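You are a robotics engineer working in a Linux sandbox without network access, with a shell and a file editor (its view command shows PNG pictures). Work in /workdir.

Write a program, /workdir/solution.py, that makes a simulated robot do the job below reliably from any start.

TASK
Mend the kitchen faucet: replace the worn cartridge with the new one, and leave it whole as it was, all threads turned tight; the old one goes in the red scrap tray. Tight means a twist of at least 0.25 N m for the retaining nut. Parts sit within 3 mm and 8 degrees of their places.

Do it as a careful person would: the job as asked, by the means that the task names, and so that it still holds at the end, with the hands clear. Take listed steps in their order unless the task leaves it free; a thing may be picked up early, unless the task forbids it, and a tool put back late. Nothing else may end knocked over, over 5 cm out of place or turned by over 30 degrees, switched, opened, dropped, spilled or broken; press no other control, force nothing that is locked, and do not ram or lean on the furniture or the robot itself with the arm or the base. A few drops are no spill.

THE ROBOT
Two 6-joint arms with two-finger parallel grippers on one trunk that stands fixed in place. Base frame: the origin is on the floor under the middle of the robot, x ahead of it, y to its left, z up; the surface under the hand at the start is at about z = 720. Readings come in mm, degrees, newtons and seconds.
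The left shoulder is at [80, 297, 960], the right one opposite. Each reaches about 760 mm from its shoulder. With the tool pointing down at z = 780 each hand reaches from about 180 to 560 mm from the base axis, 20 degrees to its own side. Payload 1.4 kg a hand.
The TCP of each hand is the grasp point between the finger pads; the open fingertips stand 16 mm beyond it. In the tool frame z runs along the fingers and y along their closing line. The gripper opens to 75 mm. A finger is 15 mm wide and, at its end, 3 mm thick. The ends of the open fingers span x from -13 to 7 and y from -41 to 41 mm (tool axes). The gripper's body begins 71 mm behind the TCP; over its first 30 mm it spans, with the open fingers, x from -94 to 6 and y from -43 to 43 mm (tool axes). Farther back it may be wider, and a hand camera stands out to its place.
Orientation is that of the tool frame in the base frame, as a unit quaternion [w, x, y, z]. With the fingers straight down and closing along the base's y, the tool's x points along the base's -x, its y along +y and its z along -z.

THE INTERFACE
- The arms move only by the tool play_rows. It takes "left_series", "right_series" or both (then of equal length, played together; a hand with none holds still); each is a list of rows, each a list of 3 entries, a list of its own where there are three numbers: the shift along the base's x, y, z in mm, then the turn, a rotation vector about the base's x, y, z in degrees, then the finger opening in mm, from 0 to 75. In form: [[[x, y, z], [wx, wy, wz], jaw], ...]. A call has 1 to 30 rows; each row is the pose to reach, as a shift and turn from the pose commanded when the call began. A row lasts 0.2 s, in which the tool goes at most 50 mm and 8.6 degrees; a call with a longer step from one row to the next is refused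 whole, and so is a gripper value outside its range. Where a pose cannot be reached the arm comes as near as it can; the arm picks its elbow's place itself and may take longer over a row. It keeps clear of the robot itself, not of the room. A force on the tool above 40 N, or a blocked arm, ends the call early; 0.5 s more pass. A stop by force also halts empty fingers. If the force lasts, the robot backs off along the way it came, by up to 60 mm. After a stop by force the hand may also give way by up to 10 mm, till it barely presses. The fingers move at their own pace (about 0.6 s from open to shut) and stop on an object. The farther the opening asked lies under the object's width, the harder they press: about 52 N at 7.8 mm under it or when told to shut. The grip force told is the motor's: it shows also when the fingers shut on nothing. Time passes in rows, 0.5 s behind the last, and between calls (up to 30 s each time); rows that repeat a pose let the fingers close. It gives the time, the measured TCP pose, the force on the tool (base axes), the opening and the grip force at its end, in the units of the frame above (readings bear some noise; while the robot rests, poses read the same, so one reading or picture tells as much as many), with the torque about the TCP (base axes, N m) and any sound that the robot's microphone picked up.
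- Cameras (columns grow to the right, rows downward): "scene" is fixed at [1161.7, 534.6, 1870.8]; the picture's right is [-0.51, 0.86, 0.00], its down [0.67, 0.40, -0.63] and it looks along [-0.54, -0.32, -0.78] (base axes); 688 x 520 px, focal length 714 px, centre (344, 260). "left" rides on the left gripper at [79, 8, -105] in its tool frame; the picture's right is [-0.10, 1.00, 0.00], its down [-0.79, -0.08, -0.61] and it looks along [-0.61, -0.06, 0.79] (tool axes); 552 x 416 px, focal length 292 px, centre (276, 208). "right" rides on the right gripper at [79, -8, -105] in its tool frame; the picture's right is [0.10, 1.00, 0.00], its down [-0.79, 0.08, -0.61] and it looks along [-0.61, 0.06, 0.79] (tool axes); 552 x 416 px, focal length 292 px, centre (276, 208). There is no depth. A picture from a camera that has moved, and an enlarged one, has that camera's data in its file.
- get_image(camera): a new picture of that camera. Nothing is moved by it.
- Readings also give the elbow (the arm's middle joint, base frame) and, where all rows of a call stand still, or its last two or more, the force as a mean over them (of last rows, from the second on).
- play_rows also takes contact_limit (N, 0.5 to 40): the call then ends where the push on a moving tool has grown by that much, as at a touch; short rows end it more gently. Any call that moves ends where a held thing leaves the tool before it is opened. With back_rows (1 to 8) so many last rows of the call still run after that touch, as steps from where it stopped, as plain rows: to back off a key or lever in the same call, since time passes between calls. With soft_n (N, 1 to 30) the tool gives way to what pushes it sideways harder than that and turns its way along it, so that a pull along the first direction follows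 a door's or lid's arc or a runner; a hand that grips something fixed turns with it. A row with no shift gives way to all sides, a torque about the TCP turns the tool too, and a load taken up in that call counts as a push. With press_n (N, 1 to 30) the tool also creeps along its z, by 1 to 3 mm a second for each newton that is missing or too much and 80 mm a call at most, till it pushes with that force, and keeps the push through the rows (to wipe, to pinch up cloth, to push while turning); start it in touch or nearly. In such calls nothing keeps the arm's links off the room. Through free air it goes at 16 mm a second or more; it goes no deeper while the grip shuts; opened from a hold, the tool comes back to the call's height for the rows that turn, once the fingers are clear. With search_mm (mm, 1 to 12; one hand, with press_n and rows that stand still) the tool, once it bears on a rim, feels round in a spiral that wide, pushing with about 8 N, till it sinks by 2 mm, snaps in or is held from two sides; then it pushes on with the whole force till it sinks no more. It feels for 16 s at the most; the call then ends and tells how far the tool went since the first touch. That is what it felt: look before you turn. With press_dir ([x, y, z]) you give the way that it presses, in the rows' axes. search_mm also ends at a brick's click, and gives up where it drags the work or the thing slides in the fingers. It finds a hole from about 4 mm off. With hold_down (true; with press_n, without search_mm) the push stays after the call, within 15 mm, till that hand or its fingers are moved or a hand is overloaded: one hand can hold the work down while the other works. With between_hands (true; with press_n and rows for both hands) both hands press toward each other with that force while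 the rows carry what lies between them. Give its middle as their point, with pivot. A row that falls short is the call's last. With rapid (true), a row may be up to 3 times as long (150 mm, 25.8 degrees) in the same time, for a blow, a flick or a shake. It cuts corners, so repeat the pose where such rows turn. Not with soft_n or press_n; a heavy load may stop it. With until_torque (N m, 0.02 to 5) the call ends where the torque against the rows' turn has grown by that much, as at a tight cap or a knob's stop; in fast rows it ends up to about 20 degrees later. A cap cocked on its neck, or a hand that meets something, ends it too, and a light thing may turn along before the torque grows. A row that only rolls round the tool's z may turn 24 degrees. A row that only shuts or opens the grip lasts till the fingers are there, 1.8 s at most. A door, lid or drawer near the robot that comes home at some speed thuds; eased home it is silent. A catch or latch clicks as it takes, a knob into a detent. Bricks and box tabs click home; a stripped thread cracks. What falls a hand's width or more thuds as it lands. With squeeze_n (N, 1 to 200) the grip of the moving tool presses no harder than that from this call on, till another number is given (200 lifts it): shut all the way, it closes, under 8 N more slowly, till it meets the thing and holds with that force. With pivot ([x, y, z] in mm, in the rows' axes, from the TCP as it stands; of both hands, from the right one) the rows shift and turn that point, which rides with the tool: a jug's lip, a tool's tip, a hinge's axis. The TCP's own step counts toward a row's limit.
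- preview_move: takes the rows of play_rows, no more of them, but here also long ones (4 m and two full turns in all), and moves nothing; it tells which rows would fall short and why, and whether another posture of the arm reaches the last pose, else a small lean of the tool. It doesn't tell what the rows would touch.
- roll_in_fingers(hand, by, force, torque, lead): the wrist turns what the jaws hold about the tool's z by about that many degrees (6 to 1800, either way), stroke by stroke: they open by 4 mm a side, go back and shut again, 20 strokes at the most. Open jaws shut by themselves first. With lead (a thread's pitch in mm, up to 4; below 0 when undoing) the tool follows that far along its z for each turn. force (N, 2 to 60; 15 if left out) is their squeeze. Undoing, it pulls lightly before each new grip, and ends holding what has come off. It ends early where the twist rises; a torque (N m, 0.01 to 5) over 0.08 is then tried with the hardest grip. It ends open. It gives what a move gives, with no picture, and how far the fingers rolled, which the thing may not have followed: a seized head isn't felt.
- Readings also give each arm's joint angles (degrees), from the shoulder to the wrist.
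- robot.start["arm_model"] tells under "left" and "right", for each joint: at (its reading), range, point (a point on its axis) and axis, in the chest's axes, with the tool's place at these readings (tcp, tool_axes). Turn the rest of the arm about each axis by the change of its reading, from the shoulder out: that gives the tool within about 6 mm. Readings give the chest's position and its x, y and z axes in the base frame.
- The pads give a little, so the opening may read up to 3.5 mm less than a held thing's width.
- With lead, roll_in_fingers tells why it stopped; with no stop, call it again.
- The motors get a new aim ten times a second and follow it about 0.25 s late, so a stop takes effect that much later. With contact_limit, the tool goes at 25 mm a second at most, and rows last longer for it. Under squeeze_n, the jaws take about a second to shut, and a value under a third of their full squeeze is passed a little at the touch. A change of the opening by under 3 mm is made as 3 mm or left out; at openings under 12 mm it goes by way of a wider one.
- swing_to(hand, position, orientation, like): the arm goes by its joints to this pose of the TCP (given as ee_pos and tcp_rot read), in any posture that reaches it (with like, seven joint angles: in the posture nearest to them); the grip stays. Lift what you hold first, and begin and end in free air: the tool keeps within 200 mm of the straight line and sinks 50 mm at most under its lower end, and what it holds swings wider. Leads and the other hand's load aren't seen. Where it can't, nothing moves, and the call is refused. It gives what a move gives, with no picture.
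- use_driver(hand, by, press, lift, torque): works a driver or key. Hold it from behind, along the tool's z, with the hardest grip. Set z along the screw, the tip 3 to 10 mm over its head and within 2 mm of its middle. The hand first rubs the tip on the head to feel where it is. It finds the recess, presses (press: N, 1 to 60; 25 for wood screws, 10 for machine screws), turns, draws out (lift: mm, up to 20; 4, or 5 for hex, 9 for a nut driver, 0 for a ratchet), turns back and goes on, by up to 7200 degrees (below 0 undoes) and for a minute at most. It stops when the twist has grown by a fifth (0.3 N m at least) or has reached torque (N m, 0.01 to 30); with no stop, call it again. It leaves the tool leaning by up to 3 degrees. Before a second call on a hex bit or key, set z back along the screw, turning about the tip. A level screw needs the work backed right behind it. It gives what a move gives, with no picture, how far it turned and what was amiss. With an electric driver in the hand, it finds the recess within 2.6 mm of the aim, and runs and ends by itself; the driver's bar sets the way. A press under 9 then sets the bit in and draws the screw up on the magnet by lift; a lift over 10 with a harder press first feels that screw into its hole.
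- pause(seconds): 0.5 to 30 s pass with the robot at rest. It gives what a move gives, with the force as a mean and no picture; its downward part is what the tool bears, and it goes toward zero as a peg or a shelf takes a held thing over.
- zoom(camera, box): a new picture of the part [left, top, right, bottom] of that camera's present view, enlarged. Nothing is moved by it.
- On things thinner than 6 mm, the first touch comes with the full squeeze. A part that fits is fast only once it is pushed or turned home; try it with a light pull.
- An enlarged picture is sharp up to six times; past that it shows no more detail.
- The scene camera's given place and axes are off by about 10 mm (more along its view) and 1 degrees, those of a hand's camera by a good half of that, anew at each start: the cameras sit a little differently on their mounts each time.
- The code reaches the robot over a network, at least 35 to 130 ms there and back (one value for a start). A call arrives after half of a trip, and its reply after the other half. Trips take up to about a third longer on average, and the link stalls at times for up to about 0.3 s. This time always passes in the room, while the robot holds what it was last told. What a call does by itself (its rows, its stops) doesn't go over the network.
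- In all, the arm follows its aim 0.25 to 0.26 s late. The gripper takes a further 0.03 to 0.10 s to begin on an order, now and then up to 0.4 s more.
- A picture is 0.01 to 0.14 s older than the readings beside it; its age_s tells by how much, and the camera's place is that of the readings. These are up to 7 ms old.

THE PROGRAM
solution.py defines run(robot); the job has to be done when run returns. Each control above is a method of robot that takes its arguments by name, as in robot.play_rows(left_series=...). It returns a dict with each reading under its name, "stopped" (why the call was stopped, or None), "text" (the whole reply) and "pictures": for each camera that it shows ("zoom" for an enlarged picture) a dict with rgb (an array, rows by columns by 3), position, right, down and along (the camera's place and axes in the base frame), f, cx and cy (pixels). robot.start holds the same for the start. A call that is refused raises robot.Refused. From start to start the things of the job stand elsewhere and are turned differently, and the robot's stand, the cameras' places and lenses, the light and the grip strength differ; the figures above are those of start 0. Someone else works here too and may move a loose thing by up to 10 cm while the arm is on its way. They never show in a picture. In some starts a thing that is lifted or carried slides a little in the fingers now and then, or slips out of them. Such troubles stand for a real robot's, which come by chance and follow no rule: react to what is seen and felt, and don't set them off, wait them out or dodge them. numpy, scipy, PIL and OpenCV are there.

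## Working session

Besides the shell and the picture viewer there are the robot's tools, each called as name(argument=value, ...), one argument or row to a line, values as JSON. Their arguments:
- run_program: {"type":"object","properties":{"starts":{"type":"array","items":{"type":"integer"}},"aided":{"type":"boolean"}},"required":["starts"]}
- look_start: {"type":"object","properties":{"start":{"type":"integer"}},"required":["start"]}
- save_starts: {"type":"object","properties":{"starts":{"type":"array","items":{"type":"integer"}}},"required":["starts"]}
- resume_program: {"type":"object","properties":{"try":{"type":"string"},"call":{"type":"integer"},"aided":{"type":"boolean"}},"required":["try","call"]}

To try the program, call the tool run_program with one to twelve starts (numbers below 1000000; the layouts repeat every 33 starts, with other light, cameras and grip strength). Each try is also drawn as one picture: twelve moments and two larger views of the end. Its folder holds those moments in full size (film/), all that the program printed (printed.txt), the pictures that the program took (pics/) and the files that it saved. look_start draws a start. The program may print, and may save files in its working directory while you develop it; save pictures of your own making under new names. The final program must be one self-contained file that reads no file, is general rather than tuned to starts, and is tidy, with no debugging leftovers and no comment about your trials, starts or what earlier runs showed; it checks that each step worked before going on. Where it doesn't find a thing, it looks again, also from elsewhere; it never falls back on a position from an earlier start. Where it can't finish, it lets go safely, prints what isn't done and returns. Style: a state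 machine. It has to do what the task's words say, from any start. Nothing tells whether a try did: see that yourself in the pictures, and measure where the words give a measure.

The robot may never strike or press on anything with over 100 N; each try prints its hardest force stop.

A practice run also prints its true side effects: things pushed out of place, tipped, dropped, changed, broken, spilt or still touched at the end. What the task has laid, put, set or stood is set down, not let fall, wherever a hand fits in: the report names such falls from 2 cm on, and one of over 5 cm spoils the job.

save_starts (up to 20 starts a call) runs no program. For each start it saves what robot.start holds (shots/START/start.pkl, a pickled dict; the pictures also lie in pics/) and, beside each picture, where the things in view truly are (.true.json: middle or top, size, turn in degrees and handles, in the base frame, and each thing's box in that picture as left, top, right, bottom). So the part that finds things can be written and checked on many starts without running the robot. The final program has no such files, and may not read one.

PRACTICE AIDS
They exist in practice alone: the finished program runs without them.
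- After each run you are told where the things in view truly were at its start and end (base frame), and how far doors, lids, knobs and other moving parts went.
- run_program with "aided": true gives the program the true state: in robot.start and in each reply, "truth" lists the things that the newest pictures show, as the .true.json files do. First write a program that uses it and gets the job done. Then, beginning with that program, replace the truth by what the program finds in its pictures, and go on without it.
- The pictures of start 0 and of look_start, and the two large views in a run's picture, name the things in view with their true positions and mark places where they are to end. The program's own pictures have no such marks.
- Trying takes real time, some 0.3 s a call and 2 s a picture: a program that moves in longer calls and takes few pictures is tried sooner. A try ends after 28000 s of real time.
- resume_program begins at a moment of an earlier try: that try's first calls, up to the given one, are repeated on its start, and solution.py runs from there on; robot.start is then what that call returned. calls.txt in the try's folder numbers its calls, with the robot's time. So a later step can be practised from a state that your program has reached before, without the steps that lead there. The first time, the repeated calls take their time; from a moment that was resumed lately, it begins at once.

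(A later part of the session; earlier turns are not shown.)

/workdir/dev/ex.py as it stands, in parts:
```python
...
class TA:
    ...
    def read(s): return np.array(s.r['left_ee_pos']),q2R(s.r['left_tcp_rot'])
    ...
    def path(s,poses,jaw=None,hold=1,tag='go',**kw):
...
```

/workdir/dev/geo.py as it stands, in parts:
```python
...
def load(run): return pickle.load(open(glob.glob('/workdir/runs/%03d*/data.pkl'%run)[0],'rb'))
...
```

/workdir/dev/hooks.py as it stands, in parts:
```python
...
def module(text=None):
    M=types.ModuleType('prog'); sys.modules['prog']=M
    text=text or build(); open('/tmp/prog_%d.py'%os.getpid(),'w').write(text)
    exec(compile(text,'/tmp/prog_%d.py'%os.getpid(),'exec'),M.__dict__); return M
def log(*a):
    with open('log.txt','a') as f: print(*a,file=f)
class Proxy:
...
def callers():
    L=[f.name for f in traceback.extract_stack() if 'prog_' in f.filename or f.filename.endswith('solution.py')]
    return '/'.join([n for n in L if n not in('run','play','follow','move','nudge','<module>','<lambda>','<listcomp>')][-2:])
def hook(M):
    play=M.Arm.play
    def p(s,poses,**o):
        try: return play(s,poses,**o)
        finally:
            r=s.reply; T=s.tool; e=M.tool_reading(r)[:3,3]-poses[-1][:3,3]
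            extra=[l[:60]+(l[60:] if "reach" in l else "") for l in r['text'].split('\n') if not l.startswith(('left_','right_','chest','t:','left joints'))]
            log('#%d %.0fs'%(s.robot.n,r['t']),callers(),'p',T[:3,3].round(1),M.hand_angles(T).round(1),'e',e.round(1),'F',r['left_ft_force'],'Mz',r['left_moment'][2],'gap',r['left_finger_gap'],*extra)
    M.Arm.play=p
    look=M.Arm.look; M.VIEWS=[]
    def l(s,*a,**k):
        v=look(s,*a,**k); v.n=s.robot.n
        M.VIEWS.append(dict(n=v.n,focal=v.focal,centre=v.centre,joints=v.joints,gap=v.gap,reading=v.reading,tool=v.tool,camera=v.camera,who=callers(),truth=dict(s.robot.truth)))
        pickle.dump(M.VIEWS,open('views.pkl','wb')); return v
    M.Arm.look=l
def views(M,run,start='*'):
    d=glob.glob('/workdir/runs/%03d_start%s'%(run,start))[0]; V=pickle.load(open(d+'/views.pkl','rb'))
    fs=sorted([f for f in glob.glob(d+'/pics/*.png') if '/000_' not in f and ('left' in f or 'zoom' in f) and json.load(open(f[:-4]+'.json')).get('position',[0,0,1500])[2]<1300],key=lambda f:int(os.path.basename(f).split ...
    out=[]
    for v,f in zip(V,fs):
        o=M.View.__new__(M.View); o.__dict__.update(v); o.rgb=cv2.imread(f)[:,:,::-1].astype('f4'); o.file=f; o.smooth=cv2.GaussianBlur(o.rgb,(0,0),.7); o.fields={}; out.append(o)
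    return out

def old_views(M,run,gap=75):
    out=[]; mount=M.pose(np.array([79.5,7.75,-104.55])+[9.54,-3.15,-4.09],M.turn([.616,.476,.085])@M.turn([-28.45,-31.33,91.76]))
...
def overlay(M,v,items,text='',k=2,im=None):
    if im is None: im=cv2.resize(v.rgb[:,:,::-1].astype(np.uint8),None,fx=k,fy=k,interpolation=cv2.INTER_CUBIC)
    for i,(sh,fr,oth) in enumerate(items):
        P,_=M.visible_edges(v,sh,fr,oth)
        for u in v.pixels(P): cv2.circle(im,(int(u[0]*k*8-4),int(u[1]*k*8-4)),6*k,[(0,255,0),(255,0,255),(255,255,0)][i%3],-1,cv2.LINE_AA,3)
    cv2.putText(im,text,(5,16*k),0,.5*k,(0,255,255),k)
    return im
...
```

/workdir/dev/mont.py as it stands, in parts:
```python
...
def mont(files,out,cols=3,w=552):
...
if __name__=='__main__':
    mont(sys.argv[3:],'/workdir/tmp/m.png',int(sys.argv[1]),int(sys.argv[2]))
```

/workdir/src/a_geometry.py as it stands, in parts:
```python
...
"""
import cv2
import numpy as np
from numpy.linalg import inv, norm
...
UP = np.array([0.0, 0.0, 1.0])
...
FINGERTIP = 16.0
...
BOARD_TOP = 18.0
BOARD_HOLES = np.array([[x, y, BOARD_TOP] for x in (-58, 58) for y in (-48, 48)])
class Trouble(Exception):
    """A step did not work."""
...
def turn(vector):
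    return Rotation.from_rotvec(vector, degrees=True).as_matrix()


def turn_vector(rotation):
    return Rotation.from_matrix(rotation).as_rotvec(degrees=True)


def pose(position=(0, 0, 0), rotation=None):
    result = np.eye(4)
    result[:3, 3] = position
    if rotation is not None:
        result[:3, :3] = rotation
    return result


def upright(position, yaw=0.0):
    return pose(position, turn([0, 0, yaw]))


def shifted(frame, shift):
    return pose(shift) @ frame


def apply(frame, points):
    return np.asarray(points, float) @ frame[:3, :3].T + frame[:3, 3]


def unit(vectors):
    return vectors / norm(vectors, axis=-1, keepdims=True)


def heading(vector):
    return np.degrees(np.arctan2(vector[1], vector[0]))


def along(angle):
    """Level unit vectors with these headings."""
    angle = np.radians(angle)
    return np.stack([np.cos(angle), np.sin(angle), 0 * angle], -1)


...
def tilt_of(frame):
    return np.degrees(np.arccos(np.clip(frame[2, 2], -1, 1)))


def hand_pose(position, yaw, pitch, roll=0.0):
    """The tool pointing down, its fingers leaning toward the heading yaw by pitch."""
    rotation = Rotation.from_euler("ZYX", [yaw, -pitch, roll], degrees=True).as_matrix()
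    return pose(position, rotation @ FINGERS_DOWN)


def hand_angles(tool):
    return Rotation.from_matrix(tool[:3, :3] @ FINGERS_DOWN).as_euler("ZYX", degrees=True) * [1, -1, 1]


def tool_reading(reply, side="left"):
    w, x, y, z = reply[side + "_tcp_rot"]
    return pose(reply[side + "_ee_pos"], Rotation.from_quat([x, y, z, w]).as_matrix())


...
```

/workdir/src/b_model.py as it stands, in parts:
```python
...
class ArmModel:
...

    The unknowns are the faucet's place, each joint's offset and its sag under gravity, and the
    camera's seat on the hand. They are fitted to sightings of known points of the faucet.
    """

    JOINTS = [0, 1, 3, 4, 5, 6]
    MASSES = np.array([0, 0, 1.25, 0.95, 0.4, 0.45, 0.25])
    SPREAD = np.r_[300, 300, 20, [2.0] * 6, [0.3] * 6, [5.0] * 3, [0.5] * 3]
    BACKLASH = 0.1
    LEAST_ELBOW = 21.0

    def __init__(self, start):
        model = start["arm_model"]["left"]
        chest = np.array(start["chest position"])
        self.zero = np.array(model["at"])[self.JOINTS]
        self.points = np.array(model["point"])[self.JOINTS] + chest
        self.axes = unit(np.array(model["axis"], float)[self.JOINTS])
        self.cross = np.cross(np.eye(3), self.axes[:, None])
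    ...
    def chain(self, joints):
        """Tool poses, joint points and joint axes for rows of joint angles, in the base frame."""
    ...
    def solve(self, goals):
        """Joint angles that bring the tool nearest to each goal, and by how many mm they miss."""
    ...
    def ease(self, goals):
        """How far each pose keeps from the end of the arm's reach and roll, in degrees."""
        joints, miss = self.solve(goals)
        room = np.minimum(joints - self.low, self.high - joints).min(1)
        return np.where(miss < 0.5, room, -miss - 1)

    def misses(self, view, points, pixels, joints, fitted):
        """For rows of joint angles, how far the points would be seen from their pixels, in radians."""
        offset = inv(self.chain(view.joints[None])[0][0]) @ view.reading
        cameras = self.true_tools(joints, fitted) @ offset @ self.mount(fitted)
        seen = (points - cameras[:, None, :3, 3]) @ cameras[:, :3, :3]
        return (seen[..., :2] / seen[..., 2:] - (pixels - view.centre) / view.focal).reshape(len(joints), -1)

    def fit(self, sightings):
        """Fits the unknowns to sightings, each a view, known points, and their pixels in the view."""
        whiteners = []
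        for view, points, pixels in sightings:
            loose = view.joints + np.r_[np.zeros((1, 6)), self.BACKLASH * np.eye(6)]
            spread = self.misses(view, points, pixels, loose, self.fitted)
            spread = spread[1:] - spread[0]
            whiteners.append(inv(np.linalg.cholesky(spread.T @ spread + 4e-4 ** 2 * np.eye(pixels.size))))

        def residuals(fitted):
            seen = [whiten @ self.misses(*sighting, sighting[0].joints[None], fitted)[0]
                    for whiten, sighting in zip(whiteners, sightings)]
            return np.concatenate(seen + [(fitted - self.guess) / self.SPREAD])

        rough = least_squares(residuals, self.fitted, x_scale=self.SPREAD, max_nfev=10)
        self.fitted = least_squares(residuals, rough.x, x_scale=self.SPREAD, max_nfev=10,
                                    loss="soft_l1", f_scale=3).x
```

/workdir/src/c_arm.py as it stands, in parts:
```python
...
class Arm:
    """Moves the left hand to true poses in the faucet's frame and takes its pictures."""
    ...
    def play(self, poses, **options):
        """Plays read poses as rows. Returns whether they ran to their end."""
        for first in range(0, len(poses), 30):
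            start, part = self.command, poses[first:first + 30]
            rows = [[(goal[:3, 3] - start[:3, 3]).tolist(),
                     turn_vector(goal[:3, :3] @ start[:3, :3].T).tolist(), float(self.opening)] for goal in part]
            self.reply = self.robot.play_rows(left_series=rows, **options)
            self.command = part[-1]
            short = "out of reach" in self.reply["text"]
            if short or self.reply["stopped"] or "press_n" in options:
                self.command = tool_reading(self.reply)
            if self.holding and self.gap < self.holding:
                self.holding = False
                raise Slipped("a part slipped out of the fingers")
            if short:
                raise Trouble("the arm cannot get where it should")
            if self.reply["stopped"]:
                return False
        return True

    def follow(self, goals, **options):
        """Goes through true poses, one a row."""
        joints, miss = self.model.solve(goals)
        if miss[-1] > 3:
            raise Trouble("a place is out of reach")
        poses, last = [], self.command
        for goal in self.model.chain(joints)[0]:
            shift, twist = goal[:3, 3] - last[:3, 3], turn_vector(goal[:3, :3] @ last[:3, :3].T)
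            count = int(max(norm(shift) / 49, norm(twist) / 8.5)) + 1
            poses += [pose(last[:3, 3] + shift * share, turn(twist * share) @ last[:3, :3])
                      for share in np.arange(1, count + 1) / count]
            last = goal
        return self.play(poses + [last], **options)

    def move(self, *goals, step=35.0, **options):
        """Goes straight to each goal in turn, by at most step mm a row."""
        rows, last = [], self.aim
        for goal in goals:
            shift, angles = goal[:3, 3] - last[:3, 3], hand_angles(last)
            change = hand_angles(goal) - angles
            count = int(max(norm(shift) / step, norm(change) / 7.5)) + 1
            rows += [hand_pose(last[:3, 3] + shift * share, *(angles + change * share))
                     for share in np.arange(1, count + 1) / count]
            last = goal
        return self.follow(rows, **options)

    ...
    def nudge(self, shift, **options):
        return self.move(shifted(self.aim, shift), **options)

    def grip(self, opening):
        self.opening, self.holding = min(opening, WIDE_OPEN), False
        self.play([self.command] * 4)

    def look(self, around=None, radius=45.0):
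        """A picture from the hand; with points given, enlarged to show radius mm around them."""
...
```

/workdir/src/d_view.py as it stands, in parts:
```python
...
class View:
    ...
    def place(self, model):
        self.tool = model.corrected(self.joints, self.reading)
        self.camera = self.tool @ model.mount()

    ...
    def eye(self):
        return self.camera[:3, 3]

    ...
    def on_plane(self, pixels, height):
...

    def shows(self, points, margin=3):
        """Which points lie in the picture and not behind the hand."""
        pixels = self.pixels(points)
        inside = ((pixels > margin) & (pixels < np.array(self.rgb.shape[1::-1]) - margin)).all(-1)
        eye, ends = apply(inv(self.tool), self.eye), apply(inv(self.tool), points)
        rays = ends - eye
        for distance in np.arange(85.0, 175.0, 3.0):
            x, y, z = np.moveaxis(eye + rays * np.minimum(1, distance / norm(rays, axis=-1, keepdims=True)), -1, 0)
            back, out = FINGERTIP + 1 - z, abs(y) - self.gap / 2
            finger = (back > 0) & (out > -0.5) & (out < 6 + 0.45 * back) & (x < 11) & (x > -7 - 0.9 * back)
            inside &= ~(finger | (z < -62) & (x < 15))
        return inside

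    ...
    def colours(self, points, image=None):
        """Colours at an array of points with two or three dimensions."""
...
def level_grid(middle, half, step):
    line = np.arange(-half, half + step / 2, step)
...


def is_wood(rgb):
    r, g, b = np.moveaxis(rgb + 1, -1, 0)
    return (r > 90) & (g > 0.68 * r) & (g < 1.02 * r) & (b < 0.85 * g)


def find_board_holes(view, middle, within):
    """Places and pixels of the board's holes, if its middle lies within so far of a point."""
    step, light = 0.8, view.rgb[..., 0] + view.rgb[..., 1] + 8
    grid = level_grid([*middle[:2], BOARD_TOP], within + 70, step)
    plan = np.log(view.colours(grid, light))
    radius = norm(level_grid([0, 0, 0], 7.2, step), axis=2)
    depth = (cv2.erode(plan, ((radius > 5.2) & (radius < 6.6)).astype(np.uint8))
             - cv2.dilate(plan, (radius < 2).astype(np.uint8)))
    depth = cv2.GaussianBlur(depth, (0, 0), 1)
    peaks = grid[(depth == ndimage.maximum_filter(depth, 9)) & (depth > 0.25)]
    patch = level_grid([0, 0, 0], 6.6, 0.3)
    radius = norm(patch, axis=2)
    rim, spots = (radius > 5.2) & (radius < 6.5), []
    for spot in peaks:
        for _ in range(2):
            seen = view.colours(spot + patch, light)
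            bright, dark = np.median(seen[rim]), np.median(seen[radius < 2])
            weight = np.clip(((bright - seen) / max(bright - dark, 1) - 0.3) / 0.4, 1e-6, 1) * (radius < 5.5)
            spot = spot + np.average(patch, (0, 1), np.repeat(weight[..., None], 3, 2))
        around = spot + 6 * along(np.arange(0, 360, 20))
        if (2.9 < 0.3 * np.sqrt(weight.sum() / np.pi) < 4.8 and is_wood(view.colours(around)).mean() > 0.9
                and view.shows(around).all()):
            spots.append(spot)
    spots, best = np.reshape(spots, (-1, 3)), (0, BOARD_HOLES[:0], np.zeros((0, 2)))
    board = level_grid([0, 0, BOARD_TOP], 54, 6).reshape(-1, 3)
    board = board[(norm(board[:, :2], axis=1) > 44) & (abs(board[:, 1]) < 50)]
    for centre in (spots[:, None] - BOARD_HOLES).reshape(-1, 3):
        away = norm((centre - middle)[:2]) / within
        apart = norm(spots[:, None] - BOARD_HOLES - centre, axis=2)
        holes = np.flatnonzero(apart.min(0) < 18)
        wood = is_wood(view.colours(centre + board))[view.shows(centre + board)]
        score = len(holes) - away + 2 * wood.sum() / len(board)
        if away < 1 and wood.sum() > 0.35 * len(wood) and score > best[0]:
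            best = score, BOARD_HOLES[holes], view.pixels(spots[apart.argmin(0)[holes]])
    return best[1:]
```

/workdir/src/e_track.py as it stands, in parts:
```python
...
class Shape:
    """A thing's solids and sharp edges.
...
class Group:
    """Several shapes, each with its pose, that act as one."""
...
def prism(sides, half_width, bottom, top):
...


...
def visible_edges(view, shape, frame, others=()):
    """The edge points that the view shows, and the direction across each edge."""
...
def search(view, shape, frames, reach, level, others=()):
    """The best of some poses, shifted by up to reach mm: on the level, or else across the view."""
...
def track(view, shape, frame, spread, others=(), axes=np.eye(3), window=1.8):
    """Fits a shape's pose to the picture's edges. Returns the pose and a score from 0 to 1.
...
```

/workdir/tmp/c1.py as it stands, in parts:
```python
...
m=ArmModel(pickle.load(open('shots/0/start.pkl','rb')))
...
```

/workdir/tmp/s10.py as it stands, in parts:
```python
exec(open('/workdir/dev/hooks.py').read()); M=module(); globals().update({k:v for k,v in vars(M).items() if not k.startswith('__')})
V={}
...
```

```bash
cd /workdir; grep -h "Mz\|M \[" runs/008_start0/log.txt | tail -12 | cut -c1-220; python3 - <<'E'
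p='src/b_model.py'; s=open(p).read()
s=s.replace('''    def fit(self, sightings):
        """Fits the unknowns to sightings, each a view, known points, and their pixels in the view."""
''','''    def fit(self, sightings, tips=None):
        """Fits the unknowns to sightings, each a view, known points, and their pixels in the view.

        tips gives the fingertips' places in the tool's frame and their bearings from the camera.
        """
''')
s=s.replace('''            return np.concatenate(seen + [(fitted - self.guess) / self.SPREAD])
''','''            if tips:
                points = apply(inv(self.mount(fitted)), tips[0])
                seen.append((points[:, :2] / points[:, 2:] - tips[1]).ravel() / 7e-4)
            return np.concatenate(seen + [(fitted - self.guess) / self.SPREAD])
''')
s=s.replace("BACKLASH = 0.1\n","BACKLASH = 0.15\n")
s=s.replace('''    def misses(self''','''    def viewpoints(self, target, distances, yaws, pitches):
        """Tool poses within easy reach, high over everything, whose camera sees the target."""
        poses, mount, bearing = [], self.mount(), heading(target - self.shoulder)
        for distance, yaw, pitch, side in product(distances, yaws, pitches, (0, -0.3, 0.3)):
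            hand = hand_pose([0, 0, 0], bearing + yaw, pitch)
            poses.append(shifted(hand, target - apply(hand @ mount, distance * unit(np.array([side, -0.28, 1])))))
        poses = np.array(poses)
        return poses[(poses[:, 2, 3] > 185) & ((poses @ mount)[:, 1, 3] > -160) & (self.ease(poses) > 6)]

    def misses(self''')
open(p,'w').write(s)
p='src/a_geometry.py'; s=open(p).read()
s=s.replace('import cv2\n','from enum import Enum\nfrom itertools import product\n\nimport cv2\n')
s=s.replace('''def tool_reading(''','''def between(start, end, shift, twist):
    """Poses on the straight way to the end, at most so many mm and degrees apart."""
    line, vector = end[:3, 3] - start[:3, 3], turn_vector(end[:3, :3] @ start[:3, :3].T)
    count = int(max(norm(line) / shift, norm(vector) / twist)) + 1
    return [pose(start[:3, 3] + line * share, turn(vector * share) @ start[:3, :3])
            for share in np.arange(1, count + 1) / count]


def as_rows(start, poses, opening):
    return [[(goal[:3, 3] - start[:3, 3]).tolist(), turn_vector(goal[:3, :3] @ start[:3, :3].T).tolist(),
             float(opening)] for goal in poses]


def tool_reading(''')
open(p,'w').write(s)
p='src/c_arm.py'; s=open(p).read()
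s=s.replace('''            start, part = self.command, poses[first:first + 30]
            rows = [[(goal[:3, 3] - start[:3, 3]).tolist(),
                     turn_vector(goal[:3, :3] @ start[:3, :3].T).tolist(), float(self.opening)] for goal in part]
            self.reply = self.robot.play_rows(left_series=rows, **options)
            self.command = part[-1]
''','''            batch = poses[first:first + 30]
            self.reply = self.robot.play_rows(left_series=as_rows(self.command, batch, self.opening), **options)
            self.command = batch[-1]
''')
s=s.replace('''        poses, last = [], self.command
        for goal in self.model.chain(joints)[0]:
            shift, twist = goal[:3, 3] - last[:3, 3], turn_vector(goal[:3, :3] @ last[:3, :3].T)
            count = int(max(norm(shift) / 49, norm(twist) / 8.5)) + 1
            poses += [pose(last[:3, 3] + shift * share, turn(twist * share) @ last[:3, :3])
                      for share in np.arange(1, count + 1) / count]
            last = goal
        return self.play(poses + [last], **options)
''','''        poses = [self.command]
        for goal in self.model.chain(joints)[0]:
            poses += between(poses[-1], goal, 49, 8.5)
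        return self.play(poses[1:] + poses[-1:], **options)
''')
s=s.replace("def move(self, *goals, step=35.0, **options):","def move(self, *goals, step=35.0, twist=7.5, **options):").replace("norm(change) / 7.5","norm(change) / twist").replace("by at most step mm a row.","by at most step mm and twist degrees a row.")
s=s.replace('''    def grip(self''','''    def bring(self, goal, **options):
        """Moves by what lies between the tool and the goal, which makes up for the arm's lag."""
        aim, tool = self.aim, self.tool
        return self.move(pose(goal[:3, 3] + aim[:3, 3] - tool[:3, 3], goal[:3, :3] @ tool[:3, :3].T @ aim[:3, :3]),
                         **options)

    def settle(self, goal, within, tries=5):
        """Creeps up to a goal in free air."""
        for _ in range(tries):
            if norm((goal - self.tool)[:3, 3]) < within:
                break
            if not self.bring(goal, step=15):
                raise Trouble("the hand met something")

    def sink(self, goal, lag=3.0, steer=True):
        """Lowers the tool to the goal in small steps. Returns False where it is held up before.

        It is held up when it no longer follows the last lag mm of its command. With steer it is
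        kept over the goal; without, it is left to what guides it.
        """
        behind = 0.0
        while (left := self.tool[2, 3] - goal[2, 3]) > 0.3:
            before, step = self.tool[2, 3], np.clip(left, 1.0, 1.5 if left < 8 or behind else 3.0)
            if steer and not behind:
                free = self.bring(shifted(goal, UP * (left - step)))
            else:
                free = self.nudge(-UP * step)
            sunk = before - self.tool[2, 3]
            behind = behind + step if sunk < 0.3 * step else 0.0
            if not free or behind >= lag:
                return False
        return True

    def grip(self''')
open(p,'w').write(s)
p='src/d_view.py'; s=open(p).read()
s=s.replace('''def is_wood(rgb):
    r, g, b = np.moveaxis(rgb + 1, -1, 0)
    return (r > 90) & (g > 0.68 * r) & (g < 1.02 * r) & (b < 0.85 * g)

''','''def is_wood(rgb):
    r, g, b = np.moveaxis(rgb + 1, -1, 0)
    return (r > 90) & (g > 0.68 * r) & (g < 1.02 * r) & (b < 0.85 * g)


def is_red(rgb):
    r, g, b = np.moveaxis(rgb + 3, -1, 0)
    return (r > 40) & (r > 1.85 * g) & (b > 0.7 * g)


def is_blue(rgb):
    r, g, b = np.moveaxis(rgb + 3, -1, 0)
    return (b > 40) & (b > 2 * r) & (b > 1.4 * g)


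def is_pale(rgb):
    r, g, b = np.moveaxis(rgb + 3, -1, 0)
    return (g > 70) & (r < 1.22 * b) & (b < 1.5 * r)


def is_brass(rgb):
    r, g, b = np.moveaxis(rgb + 3, -1, 0)
    return (r > 50) & (b < 0.56 * g) & (g < 1.05 * r)


def is_olive(rgb):
    r, g, b = np.moveaxis(rgb + 3, -1, 0)
    return (r < 150) & (g > 0.74 * r) & (b < 0.8 * g)


def bare_table(view, grid):
    """Which points of a grid show the table's own colour, taken as the commonest near the faucet."""
    shown, logs = view.shows(grid), np.log(view.colours(grid, view.smooth) + 4)
    near = shown & (norm(grid, axis=-1) < 220) & (norm(grid, axis=-1) > 85)
    if near.sum() < 100:
        return np.zeros_like(shown)
    r, g, b = np.moveaxis(logs - np.median(logs[near], 0), -1, 0)
    return shown & (abs(r - g) < 0.11) & (abs(b - g) < 0.15) & (g > -0.8) & (g < 0.25)


def find_fingertips(views, model):
    """The fingertips' places in the tool's frame, and their bearings from the camera.

    The fingers are what stays dark and colourless in all the views.
    """
    places = np.array([[5.3, side * (views[0].gap / 2 + 1.5), FINGERTIP] for side in (-1, 1)])
    bearings = []
    for tip in apply(inv(model.mount()), places):
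        grid = level_grid([*(tip[:2] / tip[2]), 1], 0.08, 0.001)
        patches = [np.where(view.frames(rays := apply(view.camera, 100 * grid)), view.colours(rays) @ [1, 0, -1], -50)
                   for view in views]
        warmth = cv2.GaussianBlur(np.minimum(np.max(patches, 0), 60), (0, 0), 1.5)
        labels, _ = ndimage.label(warmth < 32)
        finger = grid[labels == np.bincount(labels[:, -1], minlength=2)[1:].argmax() + 1]
        end = finger[finger[:, 1] < finger[:, 1].min(initial=1) + 0.008]
        if not 20 < len(end) < 300:
            return None
        bearings.append([end[:, 0].mean(), end[:, 1].min()])
    return places, np.array(bearings)

''')
s=s.replace('''    def shows(self, points, margin=3):
        """Which points lie in the picture and not behind the hand."""
        pixels = self.pixels(points)
        inside = ((pixels > margin) & (pixels < np.array(self.rgb.shape[1::-1]) - margin)).all(-1)
''','''    def frames(self, points):
        pixels = self.pixels(points)
        return ((pixels > 3) & (pixels < np.array(self.rgb.shape[1::-1]) - 3)).all(-1)

    def shows(self, points):
        """Which points lie in the picture and not behind the hand."""
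        inside = self.frames(points)
''')
i=s.index('    spots, best = np.reshape')
s=s[:i]+'''    spots, best = np.reshape(spots, (-1, 3)), (0, BOARD_HOLES[:0], np.zeros((0, 2)))
    board = level_grid([0, 0, 0], 54, 6).reshape(-1, 3)
    board = board[(norm(board, axis=1) > 44) & (abs(board[:, 1]) < 50)]
    for spot, hole in product(spots, BOARD_HOLES):
        centre = spot - hole
        away = norm((centre - middle)[:2]) / within
        apart = norm(spots[:, None] - BOARD_HOLES - centre, axis=2)
        holes = np.flatnonzero(apart.min(0) < 18)
        top = centre + board + BOARD_TOP * UP
        shade = view.colours(top, light) / np.median(view.colours(spot + patch, light)[rim])
        wood = (is_wood(view.colours(top)) & (abs(shade - 1) < 0.2))[view.shows(top)]
        score = len(holes) - away + 2 * wood.sum() / len(board)
        if away < 1 and wood.sum() > 0.35 * len(wood) and score > best[0]:
            best = score, BOARD_HOLES[holes], view.pixels(spots[apart.argmin(0)[holes]])
    return best[1:]


'''
open(p,'w').write(s)
E
cat > src/f_parts.py <<'E'
# ---------------------------------------------------------------- the faucet and its parts

SPOUT = np.array([[*reach * along(-169.0)[:2], np.interp(reach, [28, 63, 140, 165, 175], [43, 47, 83, 76, 58]), 12]
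                  for reach in np.arange(34.0, 176.0, 10.0)])
BODY = Shape(tubes=[(0, 27.9, 24, 74), (18, 20.8, 74, 88)],
             circles=[(3.73, *hole) for hole in BOARD_HOLES]
             + [(38.1, 0, 0, 19), (27.7, 0, 0, 73.9), (20.7, 0, 0, 74), (20.8, 0, 0, 88), (18, 0, 0, 88)],
             blocks=[bar(-69.5, 69.5, 59.5, 0, 17.9)], balls=SPOUT)
FIXTURE = np.r_[SPOUT, [[x, y, 3, 15] for x in np.linspace(-58, 58, 7) for y in np.linspace(-48, 48, 6)]]
COLUMN = np.array([[0, 0, 46, 29], [0, 0, 66, 22]])
STEM_TOP = 140.0


class Part:
    """A thing to be handled, and what is known of it now.

    balls: (x, y, z, radius) of spheres that cover it.
    width, hold: its width between the fingers, and the TCP's height over its underside.
    seat, entry: the height of its underside when it is mounted, and when it meets its close fit.
    period: the least turn that leaves it looking the same; 0 for a round part.
    rest: its pose when it is set on the table.
    """

    def __init__(self, name, shape, colour, balls, width=0, hold=0, seat=0, entry=0, period=0, rest=np.eye(4)):
        self.name, self.shape, self.colour, self.balls = name, shape, colour, np.array(balls, float)
        self.width, self.hold, self.entry, self.period, self.rest = width, hold, entry, period, rest
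        self.seat = upright([0, 0, seat], 90)
        self.frame = self.seat if seat else None

    @property
    def middle(self):
        return apply(self.frame, self.shape.points).mean(0)

    @property
    def on_faucet(self):
        return self.frame is not None and norm(self.frame[:2, 3]) < 15

    @property
    def seated(self):
        """Whether it sits in its place, well within the 3 mm and 8 degrees that are allowed."""
        change = inv(self.seat) @ self.frame
        twist = abs(turn_vector(change[:3, :3])[2]) if self.period == 360 else 0
        return norm(change[:3, 3]) < 2.2 and tilt_of(change) < 5.5 and twist < 6

    def balls_at(self, frame):
        return np.c_[apply(frame, self.balls[:, :3]), self.balls[:, 3]]


def ring(outer):
    return Shape(tubes=[(12.45, outer, 0, 9)],
                 circles=[(radius, 0, 0, height) for radius in (12.45, outer) for height in (0.4, 9)])


def cartridge(name, colour):
    shape = Shape(tubes=[(0, 17.47, 1, 34), (0, 11.95, 34, 55)],
                  circles=[(17.47, 0, 0, 2), (17.47, 0, 0, 34.3), (11.95, 0, 0, 34.3), (11.95, 0, 0, 55.3)],
                  blocks=[prism(4, 5.8, 55.3, 79.8), bar(17, 20.5, 3.5, 21.5, 34)])
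    return Part(name, shape, colour, [[0, 0, 17, 21], [0, 0, 45, 13], [0, 0, 71, 9]],
                width=24, hold=55, seat=60, entry=88, period=360)


def make_parts():
    """The mounted parts from the top down, the new cartridge and the tray."""
    lever = Shape(tubes=[(0, 17.95, 0, 22), (0, 15, 22, 26)],
                  circles=[(18, 0, 0, 0), (18, 0, 0, 21.8), (15.1, 0, 0, 26)],
                  blocks=[bar(16, 89.6, 6.8, 14.2, 21.1, rise=12.5)])
    dome = Shape(tubes=[(22, 28, 0, 40), (12.5, 24, 40, 45), (12.5, 26, 36, 42)],
                 circles=[(27.8, 0, 0, 0), (24.1, 0, 0, 45), (12.3, 0, 0, 45)])
    nut = Shape(circles=[(13, 0, 0, 25)], blocks=[prism(12, 24.27, 0.5, 22), prism(12, 24.27, 22, 24.95)])
    tray = Shape(blocks=[bar(-64.5, 64.5, 49.5, 0, 35)])
    rim = [[x, y, 25, 10] for x in np.linspace(-57, 57, 9) for y in np.linspace(-42, 42, 7) if max(abs(x) - 15, abs(y)) == 42]
    new = cartridge("new cartridge", is_blue)
    new.frame = None
    return [Part("lever", lever, is_pale, [[0, 0, 13, 19]] + [[x, 0, 15 + x / 6, 8] for x in range(23, 90, 12)],
                 width=36, hold=23, seat=121.3, entry=STEM_TOP, period=360,
                 rest=pose([18, 0, 0], turn([0, 18.4, 0])) @ pose([-18, 0, 0])),
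            Part("dome", dome, is_pale, [[0, 0, 20, 29]], width=56, hold=36, seat=74, entry=106),
            Part("limit ring", ring(18.9), is_red, [[0, 0, 0, 19]], width=37.8, hold=18.5, seat=106, entry=115),
            Part("nut", nut, is_brass, [[0, 0, 8, 25]], width=49.4, hold=22, seat=81, entry=93, period=30),
            Part("nylon ring", ring(19.47), is_pale, [[0, 0, 0, 20]], width=39, hold=17.5, seat=94, entry=115),
            cartridge("worn cartridge", is_olive), new, Part("scrap tray", tray, is_red, rim, period=180)]


def hand_balls(opening):
    """Spheres that cover the hand, in the tool's frame."""
    finger = np.array([[3, 1.5, 14, 2], [-4, 2, 12, 4], [-2, 2, 2, 9], [-7, 4, -10, 12], [-14, 7, -26, 16],
                       [-16, 15, -46, 20], [-45, 15, -48, 20], [-75, 15, -58, 16]]) + [0, opening / 2, 0, 0]
    rest = [[-44, 0, -100, 48], [-44, 0, -166, 60], [-44, 0, -240, 48], [86, 6, -111, 22], [40, 4, -120, 16]]
    return np.r_[finger, finger * [1, -1, 1, 1], rest]


def clearance(balls, obstacles):
    """For each set of spheres, the room to the obstacles, which reach down to the table."""
    aside = norm(balls[..., None, :2] - obstacles[:, :2], axis=-1) - obstacles[:, 3]
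    above = balls[..., None, 2] - obstacles[:, 2] - obstacles[:, 3]
    return (np.hypot(np.maximum(aside, 0), np.maximum(above, 0)) - balls[..., None, 3]).min((-1, -2))


def placed(frames, balls):
    """The spheres at each of several poses."""
    middles = balls[:, :3] @ frames[:, :3, :3].transpose(0, 2, 1) + frames[:, None, :3, 3]
    return np.concatenate([middles, np.broadcast_to(balls[:, 3:], middles.shape[:2] + (1,))], -1)


E
cat > src/g_scene.py <<'E'
# ---------------------------------------------------------------- keeping track of things

class Scene:
    """Knows where everything is, from the hand's pictures."""

    LOOKOUTS = np.array([[-100, 120, 0], [110, 120, 0], [120, -130, 0], [-110, -140, 0]], float)
    GRID = level_grid([0, 0, 0], 320, 4)

    def __init__(self, arm):
        self.arm, self.model = arm, arm.model
        self.parts = make_parts()
        self.held, self.grasp = None, np.eye(4)
        self.bare = np.zeros(self.GRID.shape[:2], bool)

    def others(self, *left_out):
        return [part for part in self.parts if part.frame is not None and part not in left_out]

    def solids(self, *left_out):
        """What may hide things, as shapes with their poses."""
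        return [(BODY, np.eye(4))] + [(part.shape, part.frame) for part in self.others(*left_out)
                                      if part.on_faucet or part is self.held]

    def obstacles(self, part, column=True):
        balls = [other.balls_at(other.frame) for other in self.others(part) if column or not other.on_faucet]
        return np.concatenate([FIXTURE, COLUMN if column else COLUMN[:0], *balls])

    def travel(self, goal):
        """Takes the hand, and what it holds, over everything to the goal."""
        balls = hand_balls(self.arm.opening)
        if self.held:
            balls = np.r_[balls, self.held.balls_at(inv(self.grasp)) * [1, 1, 1, 0.5]]
        ends = np.array([self.arm.tool, goal])
        balls = placed(ends, balls)
        lowest = (balls[..., 2] - balls[..., 3] - ends[:, None, 2, 3]).min()
        self.arm.travel(goal, (168 if self.parts[0].on_faucet and not self.held else 154) - lowest)

    def find_faucet(self):
        """Looks for the board's holes, and moves the origin there. Returns the sighting."""
        for x, y, yaw, pitch in ((400, 140, -10, 4), (400, 140, -50, 10), (350, 0, -30, 10), (380, 300, 0, 10),
                                 (450, 140, -10, 25), (300, 140, -20, -5)):
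            self.arm.travel(hand_pose([x - self.model.fitted[0], y - self.model.fitted[1], 250], yaw, pitch), 250)
            view = self.arm.look()
            holes, pixels = find_board_holes(view, view.on_plane(view.centre - [0, 70], BOARD_TOP), 200)
            if len(holes) >= 2:
                self.model.fitted[:2] += (view.on_plane(pixels, BOARD_TOP) - holes).mean(0)[:2]
                self.model.guess[:2] = self.model.fitted[:2]
                return view, holes, pixels
        raise Trouble("the faucet is nowhere to be seen")

    def calibrate(self):
        """Looks at the faucet from many sides, to learn where hand and camera truly are."""
        sightings = [self.find_faucet()]
        self.model.fit(sightings)
        poses = self.model.viewpoints(50 * UP, (240, 280, 330), range(-100, 101, 20), range(-15, 40, 10))
        joints, chosen = self.model.solve(poses)[0], []
        apart = norm(joints - sightings[0][0].joints, axis=1)
        for _ in range(7):
            chosen.append(apart.argmax())
            apart = np.minimum(apart, norm((joints - joints[chosen[-1]]) * [1.5, 1, 1, 1.5, 1, 0.6], axis=1))
        views = [sightings[0][0]]
        for index in sorted(chosen, key=lambda index: joints[index, 5]):
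            self.travel(poses[index])
            tips = apply(self.arm.tool, [[0, -40, 5], [0, 40, 5]])
            views.append(self.arm.look(np.r_[BOARD_HOLES, [120 * UP], tips], 12 + 25 / len(sightings)))
            holes, pixels = find_board_holes(views[-1], np.zeros(3), 45)
            if len(holes) >= 2:
                sightings.append((views[-1], holes, pixels))
                self.model.fit(sightings)
        tips = find_fingertips(views, self.model)
        self.model.fit(sightings, tips)
        marks, sightings = np.r_[BOARD_HOLES, [100 * UP]], []
        for view in views[1:]:
            frame, score = self.faucet_in(view, 5)
            if score > 0.5:
                sightings.append((view, marks, view.pixels(apply(frame, marks))))
        if len(sightings) < 4 or not tips:
            raise Trouble("the faucet could not be measured")
        self.model.fit(sightings, tips)

    def faucet_in(self, view, reach, unsure=None):
        """Where the faucet, with the parts that are surely on it, stands in a view."""
        self.model.local = np.eye(4)
        view.place(self.model)
        if self.held:
            self.held.frame = view.tool @ inv(self.grasp)
        loose = [part for part in self.others() if part in (self.held, self.parts[0]) or part is unsure]
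        faucet = Group(self.solids(*loose))
        hiding = [(part.shape, part.frame) for part in loose]
        frame = search(view, faucet, [np.eye(4)], reach, False, hiding)
        return track(view, faucet, frame, [reach / 2] * 3 + [reach / 10] * 3, hiding)

    def look_at(self, part, frame=None):
        """An enlarged picture of a part. Near the faucet, all places are set right by it."""
        frame = self.arm.tool @ inv(self.grasp) if part is self.held else part.frame if frame is None else frame
        points = apply(frame, part.shape.points[::5])
        if norm(frame[:2, 3]) > 15:
            return self.arm.look(points, 22)
        view = self.arm.look(np.r_[points, BOARD_HOLES[2:], [[0, 0, 60]], 28 * along(np.arange(0, 360, 45)) + 74 * UP], 8)
        faucet, score = self.faucet_in(view, 4, part)
        if score > 0.35:
            self.model.local = inv(faucet)
            view.place(self.model)
        return view

    def match(self, view, part, guesses, reach, level, spread, axes=np.eye(3)):
        """The pose near one of the guesses that suits the picture best, and its score."""
        others = self.solids(part)
        frame = search(view, part.shape, guesses, reach, level, others)
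        return track(view, part.shape, frame, spread, others, axes)

    def see_held(self):
        """Measures how the held part lies in the fingers."""
        part = self.held
        view = self.look_at(part)
        frame = view.tool @ inv(self.grasp)
        axes = turn([0, 0, hand_angles(view.tool)[0]])
        spread = [1.5, 0.7, 1.5, 0.7, 2.5, 2.5 if part.period else 0.01]
        best = self.match(view, part, [frame], 2.5, False, spread, axes)
        if best[1] < 0.62:
            pivot = view.tool @ pose([0, 0, 8])
            guesses = [pivot @ pose(rotation=turn([0, tip, 0])) @ inv(pivot) @ frame @ upright([0, 0, 0], yaw)
                       for tip in range(-24, 25, 4) for yaw in ((-10, 0, 10) if part.period else (0,))]
            guess = self.match(view, part, guesses, 12, False, np.multiply(spread, 3), axes)[0]
            best = max(best, self.match(view, part, [guess], 1, False, spread, axes), key=lambda fit: fit[1])
        if best[1] < 0.4:
            raise Trouble(f"the {part.name} cannot be made out in the fingers")
        part.frame, self.grasp = best[0], inv(best[0]) @ view.tool
        return view

    def see(self, part):
        """Measures the pose of a part that stands about where it was last seen."""
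        view = self.look_at(part)
        twists = np.arange(-12, 13, 3) if part.period else [0]
        guesses = [part.frame @ upright([0, 0, 0], twist) for twist in twists]
        twist = 3 if part.period else 0.01
        if part.on_faucet:
            guesses = [shifted(guess, UP * rise) for guess in guesses[::2] for rise in (0, -2, 2, 4.5)]
            best = self.match(view, part, guesses, 2, True, [0.7, 0.7, 1.5, 2, 2, twist])
        else:
            best = self.match(view, part, guesses, 14, True, [2, 2, 1.5, 0.7, 0.7, twist])
        if best[1] < 0.5:
            raise Trouble(f"the {part.name} is not where it was")
        part.frame = best[0]
        return view

    def spot(self, view, part):
        """Searches a whole picture for a loose part. Returns whether it was found."""
        grid = self.GRID + UP * part.balls[0, 2]
        cover = ndimage.uniform_filter((part.colour(view.colours(grid)) & view.shows(grid)) * 1.0, 9 if part.width else 25)
        seeds = np.argwhere((cover == ndimage.maximum_filter(cover, 9)) & (cover > 0.2))
        best, taken = (None, 0.0), []
        for seed in self.GRID[tuple(seeds.T)]:
            if any(norm(seed - other) < 25 for other in taken):
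                continue
            taken.append(seed)
            guesses = [upright(seed, yaw) @ part.rest for yaw in (range(0, part.period, 10) if part.period else [0])]
            fit = self.match(view, part, guesses, 25, True, [4, 4, 2, 0.7, 0.7, 4 if part.period else 0.01])
            best = max(best, fit, key=lambda fit: fit[1])
        if best[1] > 0.5:
            part.frame = best[0]
        return best[1] > 0.5

    def overlook(self, target, yaws=(0, -20, 20, -40)):
        """A whole picture of the table round the target."""
        self.model.local = np.eye(4)
        poses = self.model.viewpoints(target, (330, 300, 380, 440), yaws, (0, 10, -10, 20, 30, 40))
        if not len(poses):
            raise Trouble("a place cannot be looked at")
        self.travel(poses[0])
        return self.arm.look()

    def survey(self):
        """Maps the bare table and finds the tray and the new cartridge."""
        for target in self.LOOKOUTS:
            view = self.overlook(target)
            self.bare |= bare_table(view, self.GRID)
            for part in self.parts[-2:]:
                self.spot(view, part)
        for part in self.parts[-2:]:
            if part.frame is None:
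                self.find(part)

    def find(self, part):
        """Looks for a loose part, first where it was last seen and then from elsewhere."""
        last = np.zeros(3) if part.frame is None else part.frame[:3, 3] * [1, 1, 0]
        targets = [last, *sorted(self.LOOKOUTS, key=lambda target: norm(target - last))]
        for yaws, target in product(((0, -20, 20, -40), (-60, 50, -40, 30)), targets):
            if self.spot(self.overlook(target, yaws), part):
                return
        raise Trouble(f"the {part.name} is nowhere to be seen")


E
cat > solution.py <<'E'
exec(open('/workdir/dev/hooks.py').read())
M=module(); hook(M); globals().update({k:v for k,v in vars(M).items() if not k.startswith('__')})
def run(robot):
    robot=Proxy(robot)
    here=tool_reading(robot.start,'right')
    r=robot.play_rows(right_series=as_rows(here,between(here,hand_pose([240,-400,1020],-35,15),35,7),75))
    a=Arm(robot); s=Scene(a); m=a.model
    try:
        s.calibrate(); log(m.fitted); s.survey()
    finally:
        a.robot=None; pickle.dump(s,open('scene.pkl','wb')); a.robot=robot
E
python3 - <<'E'
s=open('/workdir/dev/hooks.py').read()
s=s.replace("    M.Arm.look=l\n","""    M.Arm.look=l
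    M.FITS=[]; tr=M.track
    def t(view,shape,frame,spread,others=(),*a,**k):
        t0=time.time(); fr,sc=tr(view,shape,frame,spread,others,*a,**k)
        P=M.visible_edges(view,shape,fr,others)[0]; M.FITS.append((view.n,view.pixels(P),sc,isinstance(shape,M.Group)))
        pickle.dump(M.FITS,open('fits.pkl','wb'))
        log('    fit@%d'%view.n,callers(),'group' if isinstance(shape,M.Group) else '',fr[:3,3].round(2),M.Rotation.from_matrix(fr[:3,:3]).as_euler('ZYX',degrees=True).round(1),'score %.2f n %d'%(sc,len(P)))
        return fr,sc
    M.track=t
""").replace("'<listcomp>')","'<listcomp>','match','bring','travel')")
open('/workdir/dev/hooks.py','w').write(s)
E
cat > dev/show.py <<'E'
"""show.py run start first_call last_call [cols width]: montage of the program's pictures with its fits."""
import sys; exec(open('/workdir/dev/hooks.py').read())
run,start,a,b=int(sys.argv[1]),sys.argv[2],int(sys.argv[3]),int(sys.argv[4]); cols,w=(int(x) for x in (sys.argv[5:7] or (4,490)))
M=module(); d=glob.glob('/workdir/runs/%03d_start%s'%(run,start))[0]
F=pickle.load(open(d+'/fits.pkl','rb')) if os.path.exists(d+'/fits.pkl') else []
ims=[]
for v in views(M,run,start):
    if not a<=v.n<=b: continue
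    im=overlay(M,v,[],'%d %s'%(v.n,v.who)); fs=[f for f in F if f[0]==v.n]
    best=[max(g,key=lambda f:f[2]) for g in ([f for f in fs if f[3]],[f for f in fs if not f[3]]) if g] if 'spot' not in v.who and 'overlook' not in v.who else fs
    for n,U,sc,g in best if not os.environ.get('RAW') else []:
        for u in U: cv2.circle(im,(int(u[0]*16-4),int(u[1]*16-4)),14,(255,0,255) if g else (0,255,0),-1,cv2.LINE_AA,3)
        if len(U): cv2.putText(im,'%.2f'%sc,(int(U[:,0].max()*2),int(U[:,1].mean()*2)),0,1,(255,0,255) if g else (0,255,0),2)
    ims.append(im)
step=max(1,-(-len(ims)//30)); mont(ims[::step],'/workdir/tmp/m.png',cols,w)
E
```

```text
go 77.0 p [499.44 260.05 886.6 ] rot [ -1.25 -15.88  -9.7 ] err [-0.53  0.22 -3.6 ] [ 0.06  0.43 -0.11] F [-0.2, -0.1, -0.6] M [0.03, -0.03, -0.01] gap 56.3 0.1 []
go 79.9 p [479.44 119.11 885.23] rot [  5.91 -10.88  59.38] err [-0.4  -1.21  0.2 ] [-0.32 -0.16 -0.43] F [-0.2, -0.2, 0.6] M [0.0, -0.02, 0.01] gap 70.3 0.0 []
go 82.2 p [479.44 119.96 823.59] rot [  5.95 -10.86  59.57] err [-0.85 -0.15  1.52] [-0.29 -0.06 -0.41] F [0.2, -0.6, -0.1] M [0.02, 0.04, -0.03] gap 70.3 0.0 []
grip 83.8 p [479.94 119.76 822.59] rot [  6.03 -10.79  59.56] err [ 0.05 -0.05  0.82] [-0.25 -0.17 -0.26] F [3.2, -2.1, 3.1] M [0.28, 0.53, -0.02] gap 49.7 52.0 []
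turn 84.9 p [480.43 119.61 823.09] rot [  6.27 -10.75  62.2 ] err [ 0.21 -0.71  0.44] [-0.23 -0.   -0.63] F [-0.2, 1.6, 0.2] M [-0.3, -0.41, -0.06] gap 49.7 52.1 []
turn 86.0 p [480.23 119.53 822.69] rot [  6.47 -10.65  64.84] err [ 0.18 -0.36  0.37] [-0.14 -0.19 -0.96] F [3.6, -1.4, 3.4] M [0.26, 0.53, -0.09] gap 49.7 52.0 []
turn 87.0 p [479.75 119.13 822.45] rot [  7.   -10.48  68.23] err [ 0.05 -0.71  0.39] [-0.16 -0.1  -0.54] F [-1.0, -0.2, -0.7] M [0.06, 0.23, -0.02] gap 49.7 51.9 []
turn 88.0 p [479.85 118.86 822.49] rot [  7.14 -10.35  71.18] err [-0.08 -1.05  0.22] [-0.19 -0.12 -0.64] F [1.3, 0.2, 0.2] M [0.3, 0.53, -0.04] gap 49.7 51.5 []
turn 89.0 p [480.52 119.69 822.53] rot [  7.81 -10.07  74.36] err [ 0.58 -0.4   0.65] [-0.1   0.06 -0.4 ] F [-0.1, 0.7, 1.8] M [-0.17, -0.33, -0.04] gap 49.7 52.0 []
turn 90.0 p [480.25 119.8  822.91] rot [ 8.02 -9.96 77.1 ] err [ 0.34 -0.34  0.68] [-0.18  0.14 -0.69] F [4.0, -2.5, 1.8] M [0.17, 0.58, -0.05] gap 49.7 52.5 []
turn 91.0 p [479.88 119.21 822.63] rot [ 8.32 -9.82 79.73] err [-0.21 -0.99  0.91] [-0.2  -0.04 -1.01] F [1.4, 0.1, 0.9] M [0.15, 0.67, -0.05] gap 49.7 51.6 []
turn 92.0 p [479.32 118.57 822.28] rot [ 8.57 -9.65 82.76] err [-0.36 -1.43  0.73] [-0.28 -0.01 -0.91] F [2.0, -0.5, 0.9] M [0.09, 0.58, -0.07] gap 49.7 52.0 []
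```

run_program(
  starts=[0,2,11,12],
)

```text
start 0: the program ran to its end; ended at 53 s after 25 calls; force stops 0; side effects: none; picture: runs/019_start0/film.png
truly, at the start (base frame, mm): new cartridge middle [425.0, 233.0, 760.0], turned 15.0 degrees; dome cover middle [480.0, 120.0, 817.0], turned 180.0 degrees; lever handle middle [480.0, 156.0, 857.0], turned 180.0 degrees; red scrap tray top [330.0, -30.0, 724.0], turned 177.0 degrees; scrap tray middle [330.0, -30.0, 737.0], turned 177.0 degrees; faucet leaflet middle [632.0, -142.0, 853.0], turned 173.0 degrees
truly, at the end (base frame, mm): new cartridge middle [425.0, 233.0, 760.0], turned 15.0 degrees; dome cover middle [480.0, 120.0, 817.0], turned 180.0 degrees; lever handle middle [480.0, 156.0, 857.0], turned 180.0 degrees; red scrap tray top [330.0, -30.0, 724.0], turned 177.0 degrees; scrap tray middle [330.0, -30.0, 737.0], turned 177.0 degrees; faucet leaflet middle [632.0, -142.0, 853.0], turned 173.0 degrees; short edge trim middle [707.0, 125.0, 740.0], turned -90.0 degrees

start 2: the program ran to its end; ended at 60 s after 25 calls; force stops 0; side effects: none; picture: runs/019_start2/film.png
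truly, at the start (base frame, mm): new cartridge middle [654.0, 59.0, 760.0], turned -60.0 degrees; dome cover middle [530.0, 170.0, 817.0], turned 180.0 degrees; lever handle middle [530.0, 206.0, 857.0], turned 180.0 degrees; red scrap tray top [380.0, 20.0, 724.0], turned 177.0 degrees; scrap tray middle [380.0, 20.0, 737.0], turned 177.0 degrees; faucet leaflet middle [627.0, -190.0, 853.0], turned 176.0 degrees
truly, at the end (base frame, mm): new cartridge middle [654.0, 59.0, 760.0], turned -60.0 degrees; dome cover middle [530.0, 170.0, 817.0], turned 180.0 degrees; lever handle middle [530.0, 206.0, 857.0], turned 180.0 degrees; red scrap tray top [380.0, 20.0, 724.0], turned 177.0 degrees; scrap tray middle [380.0, 20.0, 737.0], turned 177.0 degrees; faucet leaflet middle [627.0, -190.0, 853.0], turned 176.0 degrees; short edge trim middle [757.0, 175.0, 740.0], turned -90.0 degrees

start 11: the program crashed; ended at 14 s after 7 calls; force stops 0; side effects: none; picture: runs/019_start11/film.png
truly, at the start (base frame, mm): new cartridge middle [506.0, -81.0, 760.0], turned -58.0 degrees; dome cover middle [530.0, 70.0, 817.0], turned 180.0 degrees; lever handle middle [530.0, 106.0, 857.0], turned 180.0 degrees; red scrap tray top [380.0, -80.0, 724.0], turned 177.0 degrees; scrap tray middle [380.0, -80.0, 737.0], turned 177.0 degrees; faucet leaflet middle [693.0, -285.0, 853.0], turned -178.0 degrees
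truly, at the end (base frame, mm): new cartridge middle [506.0, -81.0, 760.0], turned -58.0 degrees; dome cover middle [530.0, 70.0, 817.0], turned 180.0 degrees; lever handle middle [530.0, 106.0, 857.0], turned 180.0 degrees; red scrap tray top [380.0, -80.0, 724.0], turned 177.0 degrees; short edge trim middle [757.0, 75.0, 740.0], turned -90.0 degrees; long edge trim middle [809.0, 75.0, 740.0], turned -90.0 degrees; scrap tray middle [380.0, -80.0, 737.0], turned 177.0 degrees; tee spacer middle [865.0, 175.0, 745.0], turned 180.0 degrees; tee spacer middle [865.0, 120.0, 745.0], turned 180.0 degrees; tee spacer middle [865.0, 65.0, 745.0], turned 180.0 degrees; tee spacer middle [920.0, 175.0, 745.0], turned 180.0 degrees; tee spacer middle [920.0, 120.0, 745.0], turned 180.0 degrees
Traceback (most recent call last):
  File "solution.py", line 9, in run
    s.calibrate(); log(m.fitted); s.survey()
    ~~~~~~~~~~~^^
  File "/tmp/prog_3571.py", line 892, in calibrate
    self.travel(poses[index])
    ~~~~~~~~~~~^^^^^^^^^^^^^^
  File "/tmp/prog_3571.py", line 865, in travel
    self.arm.travel(goal, (168 if self.parts[0].on_faucet and not self.held else 154) - lowest)
    ~~~~~~~~~~~~~~~^^^^^^^^^^^^^^^^^^^^^^^^^^^^^^^^^^^^^^^^^^^^^^^^^^^^^^^^^^^^^^^^^^^^^^^^^^^^
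  File "/tmp/prog_3571.py", line 332, in travel
    if not self.move(*over, goal):
           ~~~~~~~~~^^^^^^^^^^^^^
  File "/tmp/prog_3571.py", line 326, in move
    return self.follow(rows, **options)
           ~~~~~~~~~~~^^^^^^^^^^^^^^^^^
  File "/tmp/prog_3571.py", line 310, in follow
    raise Trouble("a place is out of reach")
prog.Trouble: a place is out of reach

start 12: the program ran to its end; ended at 60 s after 25 calls; force stops 0; side effects: none; picture: runs/019_start12/film.png
truly, at the start (base frame, mm): new cartridge middle [600.0, 0.0, 760.0], turned -115.0 degrees; dome cover middle [430.0, 170.0, 817.0], turned 180.0 degrees; lever handle middle [430.0, 206.0, 857.0], turned 180.0 degrees; red scrap tray top [280.0, 20.0, 724.0], turned 177.0 degrees; scrap tray middle [280.0, 20.0, 737.0], turned 177.0 degrees; faucet leaflet middle [422.0, -178.0, 853.0], turned 171.0 degrees
truly, at the end (base frame, mm): new cartridge middle [600.0, 0.0, 760.0], turned -115.0 degrees; dome cover middle [430.0, 170.0, 817.0], turned 180.0 degrees; lever handle middle [430.0, 206.0, 857.0], turned 180.0 degrees; red scrap tray top [280.0, 20.0, 724.0], turned 177.0 degrees; scrap tray middle [280.0, 20.0, 737.0], turned 177.0 degrees; faucet leaflet middle [403.0, -216.0, 853.0], turned -178.0 degrees; short edge trim middle [657.0, 175.0, 740.0], turned -90.0 degrees
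```

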